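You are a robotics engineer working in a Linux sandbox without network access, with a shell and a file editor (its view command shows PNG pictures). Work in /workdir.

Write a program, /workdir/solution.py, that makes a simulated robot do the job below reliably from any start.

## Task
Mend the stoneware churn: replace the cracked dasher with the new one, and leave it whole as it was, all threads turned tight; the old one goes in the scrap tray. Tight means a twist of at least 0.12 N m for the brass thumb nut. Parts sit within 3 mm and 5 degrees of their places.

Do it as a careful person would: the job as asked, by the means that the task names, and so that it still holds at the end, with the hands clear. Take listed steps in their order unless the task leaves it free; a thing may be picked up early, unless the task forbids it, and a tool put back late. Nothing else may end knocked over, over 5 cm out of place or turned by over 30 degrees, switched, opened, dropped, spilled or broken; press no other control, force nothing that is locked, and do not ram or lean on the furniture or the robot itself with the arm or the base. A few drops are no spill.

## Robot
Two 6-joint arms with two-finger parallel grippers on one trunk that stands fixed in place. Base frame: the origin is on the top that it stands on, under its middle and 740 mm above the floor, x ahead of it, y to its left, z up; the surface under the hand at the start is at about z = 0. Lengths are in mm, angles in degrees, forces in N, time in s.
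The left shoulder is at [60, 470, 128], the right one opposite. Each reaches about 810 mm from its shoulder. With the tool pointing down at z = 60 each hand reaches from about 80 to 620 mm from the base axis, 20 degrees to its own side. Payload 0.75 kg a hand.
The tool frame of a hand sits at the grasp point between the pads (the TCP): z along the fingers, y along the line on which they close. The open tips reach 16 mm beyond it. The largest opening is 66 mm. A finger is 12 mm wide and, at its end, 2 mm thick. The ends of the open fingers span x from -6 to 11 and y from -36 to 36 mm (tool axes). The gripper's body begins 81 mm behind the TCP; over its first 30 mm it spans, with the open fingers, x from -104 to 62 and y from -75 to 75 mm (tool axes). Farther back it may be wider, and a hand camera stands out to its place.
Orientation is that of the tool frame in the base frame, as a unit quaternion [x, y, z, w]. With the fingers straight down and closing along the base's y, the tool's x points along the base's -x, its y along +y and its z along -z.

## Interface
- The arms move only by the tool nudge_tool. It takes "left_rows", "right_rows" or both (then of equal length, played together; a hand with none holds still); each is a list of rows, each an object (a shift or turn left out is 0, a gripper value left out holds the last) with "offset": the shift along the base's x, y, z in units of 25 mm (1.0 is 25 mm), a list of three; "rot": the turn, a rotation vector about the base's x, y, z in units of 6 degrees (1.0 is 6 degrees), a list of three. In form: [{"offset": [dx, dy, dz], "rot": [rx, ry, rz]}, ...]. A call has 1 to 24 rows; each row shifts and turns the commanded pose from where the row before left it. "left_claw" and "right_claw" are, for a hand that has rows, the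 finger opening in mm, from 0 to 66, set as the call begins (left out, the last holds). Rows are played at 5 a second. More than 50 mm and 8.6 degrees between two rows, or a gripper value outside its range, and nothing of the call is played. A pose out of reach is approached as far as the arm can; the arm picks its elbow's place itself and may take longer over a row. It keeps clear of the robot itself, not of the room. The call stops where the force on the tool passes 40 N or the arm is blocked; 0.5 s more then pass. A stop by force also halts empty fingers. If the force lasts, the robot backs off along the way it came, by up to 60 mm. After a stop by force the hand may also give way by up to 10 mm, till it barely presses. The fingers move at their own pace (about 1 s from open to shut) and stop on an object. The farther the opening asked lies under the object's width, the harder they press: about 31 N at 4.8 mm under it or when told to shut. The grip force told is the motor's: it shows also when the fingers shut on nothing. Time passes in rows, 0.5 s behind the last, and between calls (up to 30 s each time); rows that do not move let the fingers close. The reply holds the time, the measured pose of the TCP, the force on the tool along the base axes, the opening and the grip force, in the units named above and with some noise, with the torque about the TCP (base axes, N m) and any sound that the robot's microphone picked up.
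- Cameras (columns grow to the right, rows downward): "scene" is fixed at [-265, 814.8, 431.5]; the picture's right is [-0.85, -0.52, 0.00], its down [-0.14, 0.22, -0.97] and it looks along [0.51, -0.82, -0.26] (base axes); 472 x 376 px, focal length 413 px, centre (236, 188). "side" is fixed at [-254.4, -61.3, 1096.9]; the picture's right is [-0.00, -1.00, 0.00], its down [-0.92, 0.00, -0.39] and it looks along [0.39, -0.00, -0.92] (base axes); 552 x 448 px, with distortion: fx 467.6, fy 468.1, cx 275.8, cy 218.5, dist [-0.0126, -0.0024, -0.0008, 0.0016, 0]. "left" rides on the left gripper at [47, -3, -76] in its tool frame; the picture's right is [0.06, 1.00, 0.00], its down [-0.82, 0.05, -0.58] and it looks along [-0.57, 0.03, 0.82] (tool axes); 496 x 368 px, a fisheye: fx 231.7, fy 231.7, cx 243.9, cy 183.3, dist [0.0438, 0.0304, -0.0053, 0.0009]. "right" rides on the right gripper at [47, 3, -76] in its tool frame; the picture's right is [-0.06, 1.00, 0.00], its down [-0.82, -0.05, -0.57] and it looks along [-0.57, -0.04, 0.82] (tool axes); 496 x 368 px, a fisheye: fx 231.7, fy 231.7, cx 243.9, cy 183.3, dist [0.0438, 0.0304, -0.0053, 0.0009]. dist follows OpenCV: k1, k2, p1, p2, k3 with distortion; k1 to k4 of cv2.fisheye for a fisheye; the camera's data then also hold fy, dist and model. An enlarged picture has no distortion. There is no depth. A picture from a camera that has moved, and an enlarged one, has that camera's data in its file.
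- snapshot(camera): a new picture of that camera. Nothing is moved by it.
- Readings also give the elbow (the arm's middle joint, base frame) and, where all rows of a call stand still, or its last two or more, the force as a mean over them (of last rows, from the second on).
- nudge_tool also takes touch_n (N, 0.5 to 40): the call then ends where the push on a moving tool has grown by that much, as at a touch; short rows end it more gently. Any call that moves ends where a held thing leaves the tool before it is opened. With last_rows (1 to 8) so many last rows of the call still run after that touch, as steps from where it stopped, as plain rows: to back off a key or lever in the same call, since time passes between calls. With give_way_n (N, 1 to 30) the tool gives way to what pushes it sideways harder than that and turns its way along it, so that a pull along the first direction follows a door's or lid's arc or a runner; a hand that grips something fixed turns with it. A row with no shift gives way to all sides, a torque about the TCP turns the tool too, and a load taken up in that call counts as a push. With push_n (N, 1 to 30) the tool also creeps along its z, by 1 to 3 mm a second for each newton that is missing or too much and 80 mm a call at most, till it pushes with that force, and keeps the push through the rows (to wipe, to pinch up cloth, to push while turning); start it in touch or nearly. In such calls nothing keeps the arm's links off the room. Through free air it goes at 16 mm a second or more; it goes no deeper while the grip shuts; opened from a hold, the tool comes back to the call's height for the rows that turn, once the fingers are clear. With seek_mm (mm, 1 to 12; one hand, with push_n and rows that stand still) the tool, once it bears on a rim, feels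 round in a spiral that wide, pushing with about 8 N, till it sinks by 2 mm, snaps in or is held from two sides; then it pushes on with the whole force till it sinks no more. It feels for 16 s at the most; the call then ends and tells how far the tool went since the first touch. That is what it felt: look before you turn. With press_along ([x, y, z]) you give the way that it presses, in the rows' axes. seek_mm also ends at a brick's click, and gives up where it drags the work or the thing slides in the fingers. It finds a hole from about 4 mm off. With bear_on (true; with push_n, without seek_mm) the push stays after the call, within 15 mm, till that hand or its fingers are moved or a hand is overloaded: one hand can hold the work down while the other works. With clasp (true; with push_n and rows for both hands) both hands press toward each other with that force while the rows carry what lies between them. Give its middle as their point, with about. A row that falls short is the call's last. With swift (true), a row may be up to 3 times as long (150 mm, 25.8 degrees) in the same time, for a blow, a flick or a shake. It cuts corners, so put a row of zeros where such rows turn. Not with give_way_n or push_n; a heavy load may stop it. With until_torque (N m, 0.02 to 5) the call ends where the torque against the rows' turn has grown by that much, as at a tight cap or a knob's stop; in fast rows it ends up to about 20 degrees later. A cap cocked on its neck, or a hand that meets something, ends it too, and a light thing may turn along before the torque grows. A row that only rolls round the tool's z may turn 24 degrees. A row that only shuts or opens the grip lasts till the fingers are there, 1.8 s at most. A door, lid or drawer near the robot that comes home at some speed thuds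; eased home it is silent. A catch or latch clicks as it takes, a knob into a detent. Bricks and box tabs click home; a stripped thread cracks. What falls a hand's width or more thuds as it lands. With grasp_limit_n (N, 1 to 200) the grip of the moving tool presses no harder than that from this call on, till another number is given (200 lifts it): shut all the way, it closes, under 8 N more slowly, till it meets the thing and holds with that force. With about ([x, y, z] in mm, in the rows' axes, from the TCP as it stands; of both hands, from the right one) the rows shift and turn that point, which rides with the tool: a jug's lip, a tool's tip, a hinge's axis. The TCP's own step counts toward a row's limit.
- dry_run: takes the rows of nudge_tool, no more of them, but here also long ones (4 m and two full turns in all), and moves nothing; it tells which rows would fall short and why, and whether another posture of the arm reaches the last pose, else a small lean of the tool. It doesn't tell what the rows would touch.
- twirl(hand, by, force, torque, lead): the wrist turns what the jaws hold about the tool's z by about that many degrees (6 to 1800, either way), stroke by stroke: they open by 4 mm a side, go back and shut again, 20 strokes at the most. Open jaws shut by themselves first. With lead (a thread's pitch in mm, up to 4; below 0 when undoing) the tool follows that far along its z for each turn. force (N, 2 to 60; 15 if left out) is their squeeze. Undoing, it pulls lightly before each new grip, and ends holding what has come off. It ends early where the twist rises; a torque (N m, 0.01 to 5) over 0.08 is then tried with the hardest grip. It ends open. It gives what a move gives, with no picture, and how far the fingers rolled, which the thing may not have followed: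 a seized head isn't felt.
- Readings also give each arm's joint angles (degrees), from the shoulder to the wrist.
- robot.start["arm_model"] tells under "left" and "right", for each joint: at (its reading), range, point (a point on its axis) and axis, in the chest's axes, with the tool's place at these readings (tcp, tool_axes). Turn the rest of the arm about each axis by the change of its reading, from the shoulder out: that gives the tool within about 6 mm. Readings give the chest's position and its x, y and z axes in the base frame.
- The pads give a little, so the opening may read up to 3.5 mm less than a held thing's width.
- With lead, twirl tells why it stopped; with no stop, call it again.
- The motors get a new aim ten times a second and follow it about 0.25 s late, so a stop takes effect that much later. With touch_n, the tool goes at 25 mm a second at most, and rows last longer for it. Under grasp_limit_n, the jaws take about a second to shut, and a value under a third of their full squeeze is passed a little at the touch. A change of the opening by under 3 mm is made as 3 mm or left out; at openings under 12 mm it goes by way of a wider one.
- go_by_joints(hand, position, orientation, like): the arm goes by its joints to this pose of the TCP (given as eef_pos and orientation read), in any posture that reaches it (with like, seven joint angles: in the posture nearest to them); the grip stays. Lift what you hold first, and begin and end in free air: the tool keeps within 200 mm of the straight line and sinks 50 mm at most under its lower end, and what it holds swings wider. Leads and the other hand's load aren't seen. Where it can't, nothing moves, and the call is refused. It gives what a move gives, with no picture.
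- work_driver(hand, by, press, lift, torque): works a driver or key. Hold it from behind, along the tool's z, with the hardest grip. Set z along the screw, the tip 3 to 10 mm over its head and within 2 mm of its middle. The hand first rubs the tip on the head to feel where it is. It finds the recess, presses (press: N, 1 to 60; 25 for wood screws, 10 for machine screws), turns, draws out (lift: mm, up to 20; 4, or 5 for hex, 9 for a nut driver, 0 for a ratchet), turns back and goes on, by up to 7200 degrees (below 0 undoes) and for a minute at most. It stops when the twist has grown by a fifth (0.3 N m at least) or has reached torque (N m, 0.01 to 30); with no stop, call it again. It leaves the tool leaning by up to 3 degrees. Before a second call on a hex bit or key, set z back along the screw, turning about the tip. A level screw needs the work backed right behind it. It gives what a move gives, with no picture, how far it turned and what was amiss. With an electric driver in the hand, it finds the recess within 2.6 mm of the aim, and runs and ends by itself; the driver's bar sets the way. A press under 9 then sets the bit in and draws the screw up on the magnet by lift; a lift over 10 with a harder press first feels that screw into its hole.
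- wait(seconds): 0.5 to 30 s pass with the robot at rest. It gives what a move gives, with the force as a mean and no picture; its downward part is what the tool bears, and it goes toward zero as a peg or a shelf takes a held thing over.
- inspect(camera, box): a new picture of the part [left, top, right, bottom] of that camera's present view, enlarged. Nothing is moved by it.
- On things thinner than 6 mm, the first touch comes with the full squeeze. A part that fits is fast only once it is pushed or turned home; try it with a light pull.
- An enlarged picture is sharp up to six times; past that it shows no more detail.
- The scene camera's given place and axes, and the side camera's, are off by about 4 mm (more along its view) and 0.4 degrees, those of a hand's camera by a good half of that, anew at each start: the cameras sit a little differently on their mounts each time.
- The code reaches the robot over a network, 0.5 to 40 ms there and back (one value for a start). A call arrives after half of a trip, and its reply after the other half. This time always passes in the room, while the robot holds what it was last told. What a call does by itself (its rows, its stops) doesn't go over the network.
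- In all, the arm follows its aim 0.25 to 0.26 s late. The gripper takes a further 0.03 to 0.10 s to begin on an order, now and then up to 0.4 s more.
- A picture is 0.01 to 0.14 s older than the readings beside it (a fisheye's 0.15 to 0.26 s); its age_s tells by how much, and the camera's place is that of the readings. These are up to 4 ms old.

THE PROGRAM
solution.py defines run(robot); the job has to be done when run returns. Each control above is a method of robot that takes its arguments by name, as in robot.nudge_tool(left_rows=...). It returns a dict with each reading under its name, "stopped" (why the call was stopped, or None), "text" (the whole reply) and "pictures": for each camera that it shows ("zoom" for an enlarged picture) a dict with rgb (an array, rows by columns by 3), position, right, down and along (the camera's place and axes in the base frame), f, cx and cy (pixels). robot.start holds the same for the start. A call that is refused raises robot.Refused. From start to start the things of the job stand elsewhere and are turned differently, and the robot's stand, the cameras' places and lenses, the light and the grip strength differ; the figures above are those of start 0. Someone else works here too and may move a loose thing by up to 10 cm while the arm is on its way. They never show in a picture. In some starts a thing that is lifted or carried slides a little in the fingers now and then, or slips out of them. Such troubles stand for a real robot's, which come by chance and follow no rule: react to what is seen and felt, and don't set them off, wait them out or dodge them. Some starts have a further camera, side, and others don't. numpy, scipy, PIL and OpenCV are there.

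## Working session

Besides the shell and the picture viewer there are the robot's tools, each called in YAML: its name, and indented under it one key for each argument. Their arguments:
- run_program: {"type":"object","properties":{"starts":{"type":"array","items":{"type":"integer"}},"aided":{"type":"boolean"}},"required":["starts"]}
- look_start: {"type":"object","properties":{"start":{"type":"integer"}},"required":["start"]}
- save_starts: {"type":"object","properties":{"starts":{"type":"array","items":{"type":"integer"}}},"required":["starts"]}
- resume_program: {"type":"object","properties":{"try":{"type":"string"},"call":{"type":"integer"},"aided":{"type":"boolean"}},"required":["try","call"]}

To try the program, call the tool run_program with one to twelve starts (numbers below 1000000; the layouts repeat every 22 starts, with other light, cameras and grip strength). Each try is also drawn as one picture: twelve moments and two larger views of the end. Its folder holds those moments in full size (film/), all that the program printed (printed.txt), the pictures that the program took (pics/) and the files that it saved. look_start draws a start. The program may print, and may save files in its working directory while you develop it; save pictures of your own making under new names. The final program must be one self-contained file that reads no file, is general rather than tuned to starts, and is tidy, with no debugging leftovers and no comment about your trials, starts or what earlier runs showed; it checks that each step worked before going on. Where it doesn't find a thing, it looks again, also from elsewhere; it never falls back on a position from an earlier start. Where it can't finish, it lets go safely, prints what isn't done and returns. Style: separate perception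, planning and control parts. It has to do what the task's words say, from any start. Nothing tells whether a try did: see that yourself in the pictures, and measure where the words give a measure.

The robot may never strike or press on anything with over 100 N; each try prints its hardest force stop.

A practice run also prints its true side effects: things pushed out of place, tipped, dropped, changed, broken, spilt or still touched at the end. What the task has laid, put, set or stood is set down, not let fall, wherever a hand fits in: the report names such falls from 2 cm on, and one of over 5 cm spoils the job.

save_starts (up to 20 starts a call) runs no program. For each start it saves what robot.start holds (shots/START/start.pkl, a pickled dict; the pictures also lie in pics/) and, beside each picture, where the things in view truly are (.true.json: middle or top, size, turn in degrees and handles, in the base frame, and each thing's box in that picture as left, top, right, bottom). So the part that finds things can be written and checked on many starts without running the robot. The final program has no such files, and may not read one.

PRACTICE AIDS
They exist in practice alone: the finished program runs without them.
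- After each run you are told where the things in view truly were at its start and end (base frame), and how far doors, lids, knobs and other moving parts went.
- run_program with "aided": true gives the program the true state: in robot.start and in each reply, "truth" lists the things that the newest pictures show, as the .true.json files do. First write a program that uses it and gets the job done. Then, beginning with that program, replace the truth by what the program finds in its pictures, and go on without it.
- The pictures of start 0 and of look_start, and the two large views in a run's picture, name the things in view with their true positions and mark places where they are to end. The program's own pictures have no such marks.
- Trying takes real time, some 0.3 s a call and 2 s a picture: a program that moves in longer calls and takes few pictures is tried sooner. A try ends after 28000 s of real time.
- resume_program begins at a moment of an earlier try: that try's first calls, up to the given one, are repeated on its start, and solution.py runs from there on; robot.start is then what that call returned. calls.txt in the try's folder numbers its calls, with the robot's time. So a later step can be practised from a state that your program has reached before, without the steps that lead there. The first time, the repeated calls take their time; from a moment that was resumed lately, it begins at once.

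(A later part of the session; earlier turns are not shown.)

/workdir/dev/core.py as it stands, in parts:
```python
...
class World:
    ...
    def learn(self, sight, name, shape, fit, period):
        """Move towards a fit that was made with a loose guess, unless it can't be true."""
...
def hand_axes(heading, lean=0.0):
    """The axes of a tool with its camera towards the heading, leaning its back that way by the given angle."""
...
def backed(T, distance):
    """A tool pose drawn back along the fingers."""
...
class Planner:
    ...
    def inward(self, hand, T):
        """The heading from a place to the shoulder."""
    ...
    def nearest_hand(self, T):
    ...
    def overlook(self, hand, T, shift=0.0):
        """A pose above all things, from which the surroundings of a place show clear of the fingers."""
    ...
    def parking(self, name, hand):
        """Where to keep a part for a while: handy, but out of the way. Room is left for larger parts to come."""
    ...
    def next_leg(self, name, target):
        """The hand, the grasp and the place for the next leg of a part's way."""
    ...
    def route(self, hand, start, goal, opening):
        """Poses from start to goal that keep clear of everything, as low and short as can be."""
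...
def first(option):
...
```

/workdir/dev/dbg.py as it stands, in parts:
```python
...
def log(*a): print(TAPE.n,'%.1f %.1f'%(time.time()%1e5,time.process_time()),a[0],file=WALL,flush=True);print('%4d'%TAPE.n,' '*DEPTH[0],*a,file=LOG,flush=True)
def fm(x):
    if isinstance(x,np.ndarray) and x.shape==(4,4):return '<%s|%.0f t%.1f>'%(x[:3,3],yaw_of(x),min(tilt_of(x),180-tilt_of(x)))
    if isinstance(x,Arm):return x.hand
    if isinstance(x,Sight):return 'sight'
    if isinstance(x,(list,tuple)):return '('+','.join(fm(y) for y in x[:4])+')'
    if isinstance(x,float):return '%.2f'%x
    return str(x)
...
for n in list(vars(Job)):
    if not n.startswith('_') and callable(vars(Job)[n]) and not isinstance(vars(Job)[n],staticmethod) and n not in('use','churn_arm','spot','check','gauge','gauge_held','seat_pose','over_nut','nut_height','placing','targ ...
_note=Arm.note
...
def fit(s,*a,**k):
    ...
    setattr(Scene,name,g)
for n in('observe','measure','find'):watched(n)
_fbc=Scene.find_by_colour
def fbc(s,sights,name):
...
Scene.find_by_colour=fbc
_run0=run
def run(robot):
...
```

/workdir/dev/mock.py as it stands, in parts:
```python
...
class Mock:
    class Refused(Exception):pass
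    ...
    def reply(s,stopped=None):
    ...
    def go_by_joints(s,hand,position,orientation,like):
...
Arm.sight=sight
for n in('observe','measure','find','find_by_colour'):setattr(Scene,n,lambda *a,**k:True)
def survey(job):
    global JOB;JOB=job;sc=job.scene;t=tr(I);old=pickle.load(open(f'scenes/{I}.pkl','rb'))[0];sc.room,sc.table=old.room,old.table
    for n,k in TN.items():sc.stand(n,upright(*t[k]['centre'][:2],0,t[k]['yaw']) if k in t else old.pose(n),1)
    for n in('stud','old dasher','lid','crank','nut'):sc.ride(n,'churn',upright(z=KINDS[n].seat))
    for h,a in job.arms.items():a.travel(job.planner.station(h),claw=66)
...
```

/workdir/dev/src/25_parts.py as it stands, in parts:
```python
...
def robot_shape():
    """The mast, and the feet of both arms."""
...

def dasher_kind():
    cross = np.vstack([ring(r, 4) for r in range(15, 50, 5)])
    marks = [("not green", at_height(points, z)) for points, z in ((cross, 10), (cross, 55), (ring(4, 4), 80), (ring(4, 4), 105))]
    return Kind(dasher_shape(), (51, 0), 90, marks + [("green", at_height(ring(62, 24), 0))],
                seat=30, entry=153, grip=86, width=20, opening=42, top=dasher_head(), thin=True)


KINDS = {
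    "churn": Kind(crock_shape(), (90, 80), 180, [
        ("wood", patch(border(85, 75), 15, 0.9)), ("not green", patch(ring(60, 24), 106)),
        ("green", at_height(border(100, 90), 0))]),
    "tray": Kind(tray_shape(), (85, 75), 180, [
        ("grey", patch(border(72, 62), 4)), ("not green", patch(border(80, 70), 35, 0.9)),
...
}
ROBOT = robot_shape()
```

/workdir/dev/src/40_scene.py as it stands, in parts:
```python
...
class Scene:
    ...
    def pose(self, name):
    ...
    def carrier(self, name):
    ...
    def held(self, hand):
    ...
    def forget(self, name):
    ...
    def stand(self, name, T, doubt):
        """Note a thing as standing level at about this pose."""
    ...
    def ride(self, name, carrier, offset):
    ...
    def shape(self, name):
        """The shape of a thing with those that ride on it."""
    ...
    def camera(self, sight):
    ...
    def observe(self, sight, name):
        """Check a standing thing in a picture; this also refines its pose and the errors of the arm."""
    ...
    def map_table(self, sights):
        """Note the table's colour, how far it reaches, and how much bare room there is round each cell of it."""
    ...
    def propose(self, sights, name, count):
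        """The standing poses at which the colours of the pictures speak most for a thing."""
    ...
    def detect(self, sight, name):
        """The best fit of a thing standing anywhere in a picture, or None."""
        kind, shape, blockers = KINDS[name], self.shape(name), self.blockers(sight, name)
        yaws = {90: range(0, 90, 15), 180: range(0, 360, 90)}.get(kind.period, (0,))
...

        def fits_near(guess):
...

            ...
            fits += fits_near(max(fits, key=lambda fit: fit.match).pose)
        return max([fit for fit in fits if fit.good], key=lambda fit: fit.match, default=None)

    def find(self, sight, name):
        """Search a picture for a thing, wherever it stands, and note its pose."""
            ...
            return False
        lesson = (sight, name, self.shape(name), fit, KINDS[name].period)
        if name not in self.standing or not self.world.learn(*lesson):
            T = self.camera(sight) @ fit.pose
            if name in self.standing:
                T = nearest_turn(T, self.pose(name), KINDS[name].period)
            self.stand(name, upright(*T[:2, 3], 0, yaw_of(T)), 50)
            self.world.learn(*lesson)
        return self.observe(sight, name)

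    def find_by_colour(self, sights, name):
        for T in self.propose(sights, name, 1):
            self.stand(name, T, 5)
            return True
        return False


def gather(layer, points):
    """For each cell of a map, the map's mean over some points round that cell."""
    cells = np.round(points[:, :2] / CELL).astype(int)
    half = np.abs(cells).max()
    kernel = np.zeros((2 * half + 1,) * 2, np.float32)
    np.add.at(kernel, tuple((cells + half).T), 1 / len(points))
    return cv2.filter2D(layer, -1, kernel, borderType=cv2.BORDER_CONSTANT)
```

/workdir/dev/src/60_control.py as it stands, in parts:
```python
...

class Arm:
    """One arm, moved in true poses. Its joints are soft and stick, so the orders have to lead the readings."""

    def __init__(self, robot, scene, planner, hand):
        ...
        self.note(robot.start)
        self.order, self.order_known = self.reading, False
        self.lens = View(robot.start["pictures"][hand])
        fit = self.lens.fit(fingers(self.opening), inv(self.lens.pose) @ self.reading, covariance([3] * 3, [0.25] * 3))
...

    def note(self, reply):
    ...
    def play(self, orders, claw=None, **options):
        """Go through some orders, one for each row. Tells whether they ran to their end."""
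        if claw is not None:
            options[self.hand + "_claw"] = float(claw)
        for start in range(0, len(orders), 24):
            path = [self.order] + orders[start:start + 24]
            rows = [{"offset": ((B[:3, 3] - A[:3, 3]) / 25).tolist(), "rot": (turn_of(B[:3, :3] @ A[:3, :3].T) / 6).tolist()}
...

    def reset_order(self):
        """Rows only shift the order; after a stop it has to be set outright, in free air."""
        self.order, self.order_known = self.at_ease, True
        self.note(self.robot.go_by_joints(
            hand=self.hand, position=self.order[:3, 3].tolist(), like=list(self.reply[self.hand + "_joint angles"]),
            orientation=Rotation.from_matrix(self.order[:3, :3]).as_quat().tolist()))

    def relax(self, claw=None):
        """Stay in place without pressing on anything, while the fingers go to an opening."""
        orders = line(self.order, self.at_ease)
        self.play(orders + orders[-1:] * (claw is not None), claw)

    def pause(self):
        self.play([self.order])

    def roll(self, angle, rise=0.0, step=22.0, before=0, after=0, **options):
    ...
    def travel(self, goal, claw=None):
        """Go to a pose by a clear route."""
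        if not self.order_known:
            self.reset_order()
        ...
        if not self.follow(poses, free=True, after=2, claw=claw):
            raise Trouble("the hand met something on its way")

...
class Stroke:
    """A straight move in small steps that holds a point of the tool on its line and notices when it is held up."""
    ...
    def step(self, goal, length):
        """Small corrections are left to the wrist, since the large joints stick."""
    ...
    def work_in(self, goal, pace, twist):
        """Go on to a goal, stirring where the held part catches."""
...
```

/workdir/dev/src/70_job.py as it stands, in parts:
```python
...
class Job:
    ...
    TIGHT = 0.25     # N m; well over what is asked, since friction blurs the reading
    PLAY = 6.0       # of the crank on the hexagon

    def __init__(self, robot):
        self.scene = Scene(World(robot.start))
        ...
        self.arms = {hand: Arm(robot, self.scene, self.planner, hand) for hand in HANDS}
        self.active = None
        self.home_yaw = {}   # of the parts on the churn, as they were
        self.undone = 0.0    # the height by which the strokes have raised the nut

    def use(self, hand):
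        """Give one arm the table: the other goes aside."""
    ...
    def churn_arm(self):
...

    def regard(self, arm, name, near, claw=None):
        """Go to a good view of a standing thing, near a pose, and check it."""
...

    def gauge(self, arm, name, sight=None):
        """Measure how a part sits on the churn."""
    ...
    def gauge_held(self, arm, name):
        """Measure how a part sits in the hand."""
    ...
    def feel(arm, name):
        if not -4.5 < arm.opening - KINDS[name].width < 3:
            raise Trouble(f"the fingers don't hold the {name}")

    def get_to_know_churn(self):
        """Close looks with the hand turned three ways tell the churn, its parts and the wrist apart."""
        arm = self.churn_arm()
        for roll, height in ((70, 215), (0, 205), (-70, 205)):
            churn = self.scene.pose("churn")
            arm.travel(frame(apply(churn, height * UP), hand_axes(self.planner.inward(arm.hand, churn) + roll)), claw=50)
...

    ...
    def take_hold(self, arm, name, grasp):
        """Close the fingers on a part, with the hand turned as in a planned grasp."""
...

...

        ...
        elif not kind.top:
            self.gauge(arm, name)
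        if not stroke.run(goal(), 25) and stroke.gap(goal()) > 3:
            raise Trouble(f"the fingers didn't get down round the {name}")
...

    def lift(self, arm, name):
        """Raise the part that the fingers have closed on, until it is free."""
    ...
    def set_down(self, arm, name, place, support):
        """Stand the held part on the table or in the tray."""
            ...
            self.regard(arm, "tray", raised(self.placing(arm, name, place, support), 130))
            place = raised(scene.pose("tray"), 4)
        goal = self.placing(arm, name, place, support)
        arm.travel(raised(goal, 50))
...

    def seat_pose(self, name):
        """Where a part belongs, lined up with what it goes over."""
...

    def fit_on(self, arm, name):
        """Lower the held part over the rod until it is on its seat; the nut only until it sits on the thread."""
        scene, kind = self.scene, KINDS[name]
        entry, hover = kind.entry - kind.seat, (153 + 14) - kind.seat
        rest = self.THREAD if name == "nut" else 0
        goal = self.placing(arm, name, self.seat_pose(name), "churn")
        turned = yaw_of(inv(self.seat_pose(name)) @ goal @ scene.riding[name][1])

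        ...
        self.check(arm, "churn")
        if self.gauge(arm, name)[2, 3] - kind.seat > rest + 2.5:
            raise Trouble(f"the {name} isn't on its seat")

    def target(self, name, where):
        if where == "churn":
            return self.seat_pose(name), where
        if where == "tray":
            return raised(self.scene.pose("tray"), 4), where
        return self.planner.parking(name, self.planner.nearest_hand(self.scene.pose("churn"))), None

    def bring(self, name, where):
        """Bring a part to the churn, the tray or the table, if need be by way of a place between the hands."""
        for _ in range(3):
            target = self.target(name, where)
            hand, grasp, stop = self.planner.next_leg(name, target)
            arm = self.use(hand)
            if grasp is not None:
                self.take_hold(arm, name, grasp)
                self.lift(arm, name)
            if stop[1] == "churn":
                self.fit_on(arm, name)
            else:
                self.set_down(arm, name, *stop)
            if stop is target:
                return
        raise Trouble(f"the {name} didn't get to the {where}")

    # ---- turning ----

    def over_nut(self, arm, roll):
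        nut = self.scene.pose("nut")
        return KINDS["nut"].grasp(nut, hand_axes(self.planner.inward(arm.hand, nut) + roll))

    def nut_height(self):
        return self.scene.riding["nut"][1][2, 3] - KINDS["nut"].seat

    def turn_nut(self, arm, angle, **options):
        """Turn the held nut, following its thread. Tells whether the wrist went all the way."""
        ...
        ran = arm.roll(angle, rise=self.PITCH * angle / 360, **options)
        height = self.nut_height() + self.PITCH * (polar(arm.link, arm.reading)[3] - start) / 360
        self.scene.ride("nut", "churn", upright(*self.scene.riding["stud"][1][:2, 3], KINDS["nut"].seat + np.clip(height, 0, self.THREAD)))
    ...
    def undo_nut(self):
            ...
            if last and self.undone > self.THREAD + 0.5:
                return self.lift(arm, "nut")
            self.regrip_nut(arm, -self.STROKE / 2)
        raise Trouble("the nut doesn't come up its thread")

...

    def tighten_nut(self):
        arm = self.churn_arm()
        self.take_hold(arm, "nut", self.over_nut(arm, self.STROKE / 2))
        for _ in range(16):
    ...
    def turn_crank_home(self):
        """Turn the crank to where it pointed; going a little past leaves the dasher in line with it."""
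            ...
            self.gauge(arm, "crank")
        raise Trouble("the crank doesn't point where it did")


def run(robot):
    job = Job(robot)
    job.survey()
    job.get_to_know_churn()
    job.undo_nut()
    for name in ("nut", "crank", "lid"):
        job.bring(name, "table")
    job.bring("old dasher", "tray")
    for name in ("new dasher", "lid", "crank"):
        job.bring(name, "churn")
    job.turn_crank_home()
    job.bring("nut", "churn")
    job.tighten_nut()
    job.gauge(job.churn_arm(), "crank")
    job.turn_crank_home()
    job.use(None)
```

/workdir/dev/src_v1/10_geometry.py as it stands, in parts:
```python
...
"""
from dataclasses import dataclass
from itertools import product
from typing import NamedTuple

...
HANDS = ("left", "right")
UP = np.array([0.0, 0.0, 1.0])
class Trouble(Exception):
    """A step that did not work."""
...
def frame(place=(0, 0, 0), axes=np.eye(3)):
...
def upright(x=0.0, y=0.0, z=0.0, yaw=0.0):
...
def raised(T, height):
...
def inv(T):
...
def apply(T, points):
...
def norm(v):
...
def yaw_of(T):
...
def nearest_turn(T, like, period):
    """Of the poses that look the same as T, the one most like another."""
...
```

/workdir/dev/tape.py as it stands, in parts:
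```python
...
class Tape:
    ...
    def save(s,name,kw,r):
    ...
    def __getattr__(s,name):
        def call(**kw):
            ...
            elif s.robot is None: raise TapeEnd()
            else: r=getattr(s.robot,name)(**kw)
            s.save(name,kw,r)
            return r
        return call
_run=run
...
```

```bash
cd /workdir/dev; python - <<'E'
def sub(path,*prs):
    s=open(path).read()
    for a,b in prs:
        if isinstance(a,tuple):a=s[s.index(a[0]):s.index(a[1]) if a[1] else None]
        assert s.count(a)==1,(path,a,s.count(a));s=s.replace(a,b)
    open(path,'w').write(s)
import inspect
open('ed.py','w').write('''def sub(path,*prs):
    s=open(path).read()
    for a,b in prs:
        if isinstance(a,tuple):a=s[s.index(a[0]):s.index(a[1],s.index(a[0])+1) if a[1] else None]
        assert s.count(a)==1,(path,a,s.count(a));s=s.replace(a,b)
    open(path,'w').write(s)
''')
E
python - <<'E'
from ed import sub
sub('src/10_geometry.py',("from dataclasses import dataclass\n","from dataclasses import dataclass\nfrom functools import partial\n"))
sub('src/60_control.py',
('''class Arm:
''','''def rounded(T):
    """The robot keeps its orders to a tenth of a millimetre."""
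    return frame(T[:3, 3].round(1), T[:3, :3])


class Arm:
'''),
("        self.order, self.order_known = self.reading, False\n        self.lens","        self.order, self.order_known, self.shut = self.reading, False, False\n        self.lens"),
('''        if claw is not None:
            options[self.hand + "_claw"] = float(claw)
''','''        if claw is not None:
            options[self.hand + "_claw"], self.shut = float(claw), claw == 0
'''),
("path = [self.order] + orders[start:start + 24]","path = [rounded(T) for T in [self.order] + orders[start:start + 24]]"),
(('    def reset_order','    def relax'),'''    def reset_order(self):
        """Rows only shift the order; after a stop it has to be set outright, in free air."""
        order = rounded(self.at_ease)
        try:
            self.note(self.robot.go_by_joints(
                hand=self.hand, position=order[:3, 3].tolist(), like=list(self.reply[self.hand + "_joint angles"]),
                orientation=Rotation.from_matrix(order[:3, :3]).as_quat().tolist()))
        except self.robot.Refused:
            return
        self.order, self.order_known = order, True

    def holds(self, name):
        return self.shut and -4.5 < self.opening - KINDS[name].width < 3

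'''),
('''        """Go to a pose by a clear route."""
''','''        """Go to a pose by a clear route. Only an empty hand changes its opening."""
        claw = None if self.scene.held(self.hand) else claw
'''),
('"the hand met something on its way"','"the hand was stopped on its way"'))
sub('src/40_scene.py',
("        return max([fit for fit in fits if fit.good], key=lambda fit: fit.match, default=None)\n","        return max([fit for fit in fits if fit.match > 0.71], key=lambda fit: fit.match, default=None)\n"),
(('        lesson = (sight','def gather'),'''        T = self.camera(sight) @ fit.pose
        if name in self.standing:
            T = nearest_turn(T, self.pose(name), KINDS[name].period)
        place = upright(*T[:2, 3], TRAY_FLOOR * (name != "tray" and self.in_tray(T)), yaw_of(T))
        if name == "tray":   # its sides are too alike to learn the errors of the arm from it
            self.stand(name, place, 5)
            return True
        lesson = (sight, name, self.shape(name), fit, KINDS[name].period)
        if name not in self.standing or not self.world.learn(*lesson):
            self.stand(name, place, 50)
            self.world.learn(*lesson)
        return self.observe(sight, name)

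    def spot(self, sight, name):
        """Look for a standing thing in a picture, first where it was."""
        return name != "tray" and self.observe(sight, name) or self.find(sight, name)

    def in_tray(self, T):
        return "tray" in self.standing and norm((T - self.pose("tray"))[:2, 3]) < 45

    def over_churn(self, T):
        return norm((T - self.pose("churn"))[:2, 3]) < 80

    def height(self, name):
        """How far a part on the churn is above its seat."""
        return self.riding[name][1][2, 3] - KINDS[name].seat


'''))
sub('src/25_parts.py',("ROBOT = robot_shape()","TRAY_FLOOR = 4.0\nROBOT = robot_shape()"))
sub('src/70_job.py',
('''    PLAY = 6.0       # of the crank on the hexagon
''','''    PLAY = 6.0       # of the crank on the hexagon
    TRIES = 6        # of each step
'''),
('''        self.active = None
''','''        self.troubles = (Trouble, robot.Refused)
        self.active = None
        self.missing = {}    # things that have to be found again, and where they were
'''),
(('    def survey','    def regard'),'''    def look_round(self):
        """Pictures of the whole table, from both hands."""
        sights = []
        for hand in sorted(HANDS, key=lambda hand: hand != self.active):
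            for station in ((65, 400), (105, 220, -10), (55, 220, -10), ()):
                self.use(hand).travel(self.planner.station(hand, *station), claw=66)
                sights.append(self.arms[hand].sight())
        return sights

    def survey(self):
        """Find all things, and learn the errors of both arms on the churn."""
        scene = self.scene
        for hand, arm in self.arms.items():
            arm.travel(self.planner.station(hand), claw=66)
        sights = self.look_round()
        scene.map_table(sights)
        for name in ("stud", "old dasher", "lid", "crank", "nut"):
            scene.ride(name, "churn", upright(z=KINDS[name].seat))
        sights += self.search("churn", scene.propose(sights, "churn", 4))
        sights += self.search("churn", [scene.pose("churn")], next(hand for hand in HANDS if hand != self.active))
        scene.map_table(sights)
        for place in scene.propose(sights, "leaflet", 1):
            scene.stand("leaflet", place, 5)
        self.search("tray", scene.propose(sights, "tray", 3))
        self.search("new dasher", scene.propose(sights, "new dasher", 4))

    def search(self, name, places, hand=None):
        """Look for a thing from above at some likely places, and from beside them; the likeliest come first."""
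        sights = []
        for k, side in sorted(product(range(len(places)), (0, 1, -1)), key=lambda view: view[0] + 0.9 * abs(view[1])):
            arm = self.use(hand or self.planner.nearest_hand(places[k]))
            shift = side * (190 if self.scene.held(arm.hand) else 90)
            arm.travel(self.planner.overlook(arm.hand, places[k], shift), claw=66)
            sights.append(arm.sight())
            if self.scene.find(sights[-1], name):
                self.missing.pop(name, None)
                return sights
        raise Trouble(f"the {name} isn't to be seen")

    def check(self, arm, name):
        """Look at a standing thing from where the hand is. If it was moved, the plan is void."""
        before, sight = self.scene.pose(name), arm.sight()
        if not self.scene.spot(sight, name):
            self.missing[name] = before
            raise Trouble(f"the {name} doesn't show where it was")
        if norm((self.scene.pose(name) - before)[:2, 3]) > 25:
            raise Trouble(f"the {name} has moved")
        return sight

'''),
('''        if not -4.5 < arm.opening - KINDS[name].width < 3:
''','''        if not arm.holds(name):
'''),
('place = raised(scene.pose("tray"), 4)\n','place = raised(scene.pose("tray"), TRAY_FLOOR)\n'),
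('''        rest = self.THREAD if name == "nut" else 0
''','''        rest = self.rest(name)
'''),
('''        if self.gauge(arm, name)[2, 3] - kind.seat > rest + 2.5:
            raise Trouble(f"the {name} isn't on its seat")
''','''        self.gauge(arm, name)
'''),
('''    def fit_on(self''','''    def rest(self, name):
        """How far above its seat a part is left."""
        return self.THREAD if name == "nut" else 0.0

    def fit_on(self'''),
(('    def target(self','    # ---- turning'),'''    def target(self, name, where):
        if where == "churn":
            return self.seat_pose(name), where
        if where == "tray":
            return raised(self.scene.pose("tray"), TRAY_FLOOR), where
        return self.planner.parking(name, self.planner.nearest_hand(self.scene.pose("churn"))), None

    def arrived(self, name, where):
        scene = self.scene
        if where == "churn":
            return scene.carrier(name) == "churn" and scene.height(name) < self.rest(name) + 2.5
        return name in scene.standing and (where == "table" or scene.in_tray(scene.pose(name)))

    def bring(self, name, where):
        """Bring a part to the churn, the tray or the table, if need be by way of a place between the hands."""
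        for _ in range(4):
            if self.arrived(name, where):
                return
            hand, grasp, (place, support) = self.planner.next_leg(name, self.target(name, where))
            arm = self.use(hand)
            if grasp is not None:
                self.take_hold(arm, name, grasp)
                self.lift(arm, name)
            if support == "churn":
                self.fit_on(arm, name)
            else:
                self.set_down(arm, name, place, support)
        raise Trouble(f"the {name} didn't get to the {where}")

'''),
('''    def nut_height(self):
        return self.scene.riding["nut"][1][2, 3] - KINDS["nut"].seat

''',''),
('''        arm = self.churn_arm()
        self.take_hold(arm, "nut", self.over_nut(arm, -self.STROKE / 2))
''','''        if self.scene.carrier("nut") != "churn":
            return
        arm = self.churn_arm()
        self.take_hold(arm, "nut", self.over_nut(arm, -self.STROKE / 2))
'''),
('''                return self.lift(arm, "nut")
''','''                self.lift(arm, "nut")
                return
'''),
('''    def tighten_nut(self):
''','''    def tighten_nut(self):
        self.bring("nut", "churn")
'''),
('''        for _ in range(3):
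            off = wrap''','''        self.bring("crank", "churn")
        for _ in range(4):
            off = wrap'''),
(('''        raise Trouble("the crank doesn't point''',None),'''        raise Trouble("the crank doesn't point where it did")

    def look_over(self):
        """See that the crank still points the right way and that all parts are on their seats."""
        arm = self.churn_arm()
        self.regard(arm, "churn", backed(self.over_nut(arm, 0), 55), 50)
        self.gauge(arm, "crank")
        self.turn_crank_home()
        for name in ("lid", "crank", "nut"):
            self.gauge(arm, name)
            if self.scene.height(name) > 2.5:
                raise Trouble(f"the {name} isn't on its seat")

    # ---- after trouble ----

    def attempt(self, step, part=None):
        """Do a step; after trouble draw back, find what is amiss, and take it up again. Tells whether it was done."""
        for count in range(self.TRIES):
            try:
                if count:
                    self.recover(part)
                step()
                return True
            except self.troubles as trouble:
                print(f"Setback: {trouble}.")
        return False

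    def recover(self, part):
        if self.active:
            self.withdraw(self.arms[self.active])
        for name in dict.fromkeys([*self.missing, *filter(None, [part])]):
            self.locate(name)

    def withdraw(self, arm):
        """Draw the hand back from its work. A part that it still holds is kept."""
        scene, name = self.scene, self.scene.held(arm.hand)
        if name and arm.holds(name):
            T = scene.pose(name)
            rise = (ROD_TOP + 20 if scene.over_churn(T) else 50) - T[2, 3]
            if not Stroke(arm, UP).work_in(raised(arm.pose, rise), 12, 3):
                raise Trouble(f"the {name} is stuck")
            return
        if name:
            self.missing[name] = scene.pose(name)
            scene.forget(name)
        arm.relax(claw=min(arm.opening + 16, 66) if arm.shut else None)
        if arm.pose[2, 3] < 240:
            Stroke(arm, -arm.pose[:3, 2]).run(backed(arm.pose, 70), 25, 12, 10)

    def locate(self, name):
        """Find a thing afresh: in the hand, on the churn, near where it was, or anywhere on the table."""
        scene = self.scene
        if scene.carrier(name) in HANDS:
            self.gauge_held(self.arms[scene.carrier(name)], name)
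            return
        last = self.missing[name] if name in self.missing else self.missing.setdefault(name, scene.pose(name))
        if KINDS[name].seat and scene.over_churn(last) and self.find_on_churn(name, last):
            del self.missing[name]
            return
        try:
            self.search(name, [last])
        except Trouble:
            self.search(name, scene.propose(self.look_round(), name, 3))

    def find_on_churn(self, name, last):
        """Look for a part on its seat, or caught somewhat above it."""
        scene, arm = self.scene, self.churn_arm()
        if scene.carrier(name) != "churn":
            scene.forget(name)
        churn = scene.pose("churn")
        self.regard(arm, "churn", frame(apply(churn, 215 * UP), hand_axes(self.planner.inward(arm.hand, churn))), 50)
        for height in (0, 6, 12):
            scene.ride(name, "churn", upright(z=KINDS[name].seat + height, yaw=yaw_of(inv(churn) @ last)))
            try:
                self.gauge(arm, name)
                return True
            except Trouble:
                scene.forget(name)
        return False

    def finish(self):
        """Set down whatever is still held, and take the hands clear."""
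        for hand, arm in self.arms.items():
            name = self.scene.held(hand)
            if hand == self.active and (name or arm.pose[2, 3] < 200):
                self.withdraw(arm)
            if name and arm.holds(name):
                self.bring(name, "table")
        self.use(None)


def run(robot):
    job = Job(robot)

    def moving(name, where):
        return f"bring the {name} to the {where}", partial(job.bring, name, where), name

    steps = [
        ("find the things", job.survey, None),
        ("measure the churn", job.get_to_know_churn, None),
        ("undo the nut", job.undo_nut, "nut"),
        moving("nut", "table"), moving("crank", "table"), moving("lid", "table"), moving("old dasher", "tray"),
        moving("new dasher", "churn"), moving("lid", "churn"),
        ("put the crank back as it was", job.turn_crank_home, "crank"),
        ("put the nut on and tighten it", job.tighten_nut, "nut"),
        ("look the churn over", job.look_over, None)]
    while steps and job.attempt(*steps[0][1:]):
        del steps[0]
    left = [text for text, _, _ in steps] + ["take the hands clear"] * (not job.attempt(job.finish))
    print(f"Not done: {'; '.join(left)}." if left else "The churn is mended.")
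'''))
s=open('src/70_job.py').read().replace('self.nut_height()','self.scene.height("nut")').replace('(153 + 14)','ROD_TOP + 14');open('src/70_job.py','w').write(s)
s=open('src/25_parts.py').read().replace('entry=153','entry=ROD_TOP').replace("TRAY_FLOOR = 4.0\n","").replace('def dasher_kind():','ROD_TOP = 153.0\nTRAY_FLOOR = 4.0\n\n\ndef dasher_kind():');open('src/25_parts.py','w').write(s)
sub('dbg.py',(('_fbc=Scene','_run0=run'),''),("'nut_height',","'arrived','rest',"),
("    if isinstance(x,Sight)","    if callable(x):return getattr(x,'__name__','step')\n    if isinstance(x,Sight)"))
sub('tape.py',("            else: r=getattr(s.robot,name)(**kw)\n","""            else:
                try:r=getattr(s.robot,name)(**kw)
                except s.Refused as e:
                    s.save(name,kw,{'refused':str(e)});log('REFUSED',name,str(e)[:200]);raise
"""),("            s.save(name,kw,r)\n            return r","            s.save(name,kw,r)\n            if 'refused' in r:raise s.Refused(r['refused'])\n            return r"))
sub('mock.py',("('observe','measure','find','find_by_colour')","('observe','measure','find')"))
E
python build.py dbg.py tape.py; export OMP_NUM_THREADS=1 OPENBLAS_NUM_THREADS=1; python mock.py 4 0 & python mock.py 2 15; wait
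```

```text
The churn is mended.
4 sim 427s calls 300 pics 82 cpu 13s nut:r r476/-149/0 crank:r r478/-13/0 lid:r r478/0/0 old:r r478/0/0 new:r r222/0/0 lid:r r324/0/0 crank:r r289/-134/0 crank:r r475/-118/0 nut:r r449/-39/0 nut:r r476/149/0
  strain [ 85.2 191.1 153.4  -0.1  20.2   0.1]
  strain [ 91.6 186.3 153.3   0.   20.2   0.1]
  strain [ 98.1 181.6 153.3   0.1  20.1   0.1]
  strain [ 98.1 181.6 153.3   0.1  20.1   0.1]
  strain [ 98.1 181.6 153.3   0.1  20.1   0.1]
  strain [ 98.1 185.1 141.7   0.1  20.    0.1]
  strain [ 98.2 188.9 129.8   0.   19.9   0. ]
The churn is mended.
2 sim 434s calls 322 pics 82 cpu 17s nut:l r423/-149/0 crank:l r424/53/0 lid:l r425/0/0 old:r r551/0/20 new:r r204/0/20 lid:l r258/0/0 crank:l r302/14/0 crank:l r423/83/0 nut:l r301/0/0 nut:l r423/149/0
The churn is mended.
0 sim 435s calls 319 pics 87 cpu 10s nut:l r243/-149/0 crank:l r246/-22/0 lid:l r246/0/0 old:l r246/0/0 old:r r542/-19/0 new:l r492/0/0 lid:l r308/0/0 crank:l r315/0/0 crank:l r246/6/0 nut:l r312/-39/0 nut:l r243/149/0
The churn is mended.
15 sim 437s calls 323 pics 87 cpu 11s nut:r r383/-149/0 crank:r r385/33/0 lid:r r386/0/0 old:r r386/0/10 old:l r440/-19/0 new:r r554/0/10 lid:r r246/-19/0 crank:r r268/14/0 crank:r r386/3/0 nut:r r240/0/0 nut:r r383/149/0
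```

run_program:
  starts: [4,2]
  aided: true

```text
start 4: the program ran to its end; ended at 457 s after 394 calls; force stops 0; side effects: none; picture: runs/020_start4/film.png
truly, at the start (base frame, mm): stoneware churn middle [189.0, -11.0, 77.0], turned -119.0 degrees; new dasher middle [13.0, -255.0, 56.0], turned -14.0 degrees; wooden churn lid middle [189.0, -11.0, 114.0], turned -119.0 degrees; red churn crank middle [176.0, -34.0, 149.0], turned -119.0 degrees; brass thumb nut middle [189.0, -11.0, 148.0], turned -119.0 degrees; crock scrap top [295.0, -293.0, 4.0], turned -59.0 degrees; scrap tray middle [295.0, -293.0, 18.0], turned -59.0 degrees
truly, at the end (base frame, mm): stoneware churn middle [189.0, -13.0, 77.0], turned -119.0 degrees; new dasher middle [189.0, -13.0, 86.0], turned 144.0 degrees; wooden churn lid middle [190.0, -13.0, 114.0], turned -39.0 degrees; red churn crank middle [211.0, -28.0, 149.0], turned -36.0 degrees; brass thumb nut middle [247.0, -172.0, 6.0], turned -77.0 degrees; cracked dasher middle [297.0, -293.0, 60.0], turned -164.0 degrees; crock scrap top [295.0, -292.0, 4.0], turned -59.0 degrees; scrap tray middle [295.0, -292.0, 18.0], turned -59.0 degrees
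Setback: the stud doesn't show in its place.
Setback: the stud doesn't show in its place.
Setback: the stud doesn't show in its place.
Setback: the stud doesn't show in its place.
Setback: the stud doesn't show in its place.
Setback: the churn doesn't show where it was.
Setback: the churn doesn't show where it was.
Setback: the stud doesn't show in its place.
Setback: the stud doesn't show in its place.
Setback: the stud doesn't show in its place.
Setback: the stud doesn't show in its place.
Setback: the stud doesn't show in its place.
Setback: the stud doesn't show in its place.
Not done: put the nut on and tighten it; look the churn over.

start 2: the program ran to its end; ended at 481 s after 315 calls; force stops 0; side effects: none; picture: runs/020_start2/film.png
truly, at the start (base frame, mm): stoneware churn middle [184.0, 65.0, 77.0], turned -19.0 degrees; new dasher middle [31.0, -269.0, 56.0], turned -153.0 degrees; wooden churn lid middle [184.0, 65.0, 114.0], turned -19.0 degrees; red churn crank middle [209.0, 56.0, 149.0], turned -19.0 degrees; brass thumb nut middle [184.0, 65.0, 148.0], turned -19.0 degrees; crock scrap top [246.0, -313.0, 4.0], turned -87.0 degrees; leaflet middle [489.0, 125.0, 133.0], turned -78.0 degrees; scrap tray middle [246.0, -313.0, 18.0], turned -87.0 degrees
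truly, at the end (base frame, mm): stoneware churn middle [187.0, 67.0, 77.0], turned -17.0 degrees; new dasher middle [31.0, -269.0, 56.0], turned -153.0 degrees; wooden churn lid middle [187.0, 67.0, 114.0], turned -17.0 degrees; red churn crank middle [216.0, 61.0, 154.0], turned -14.0 degrees; brass thumb nut middle [50.0, 192.0, 6.0], turned 31.0 degrees; cracked dasher middle [187.0, 68.0, 86.0], turned -16.0 degrees; crock scrap top [246.0, -313.0, 4.0], turned -87.0 degrees; scrap tray middle [246.0, -313.0, 18.0], turned -87.0 degrees; leaflet middle [489.0, 125.0, 133.0], turned -78.0 degrees
Setback: the fingers don't hold the crank.
Setback: the crank isn't to be seen.
Setback: the crank isn't to be seen.
Setback: the churn doesn't show where it was.
Setback: the crank isn't to be seen.
Setback: the crank isn't to be seen.
Not done: bring the crank to the table; bring the lid to the table; bring the old dasher to the tray; bring the new dasher to the churn; bring the lid to the churn; put the crank back as it was; put the nut on and tighten it; look the churn over.
```

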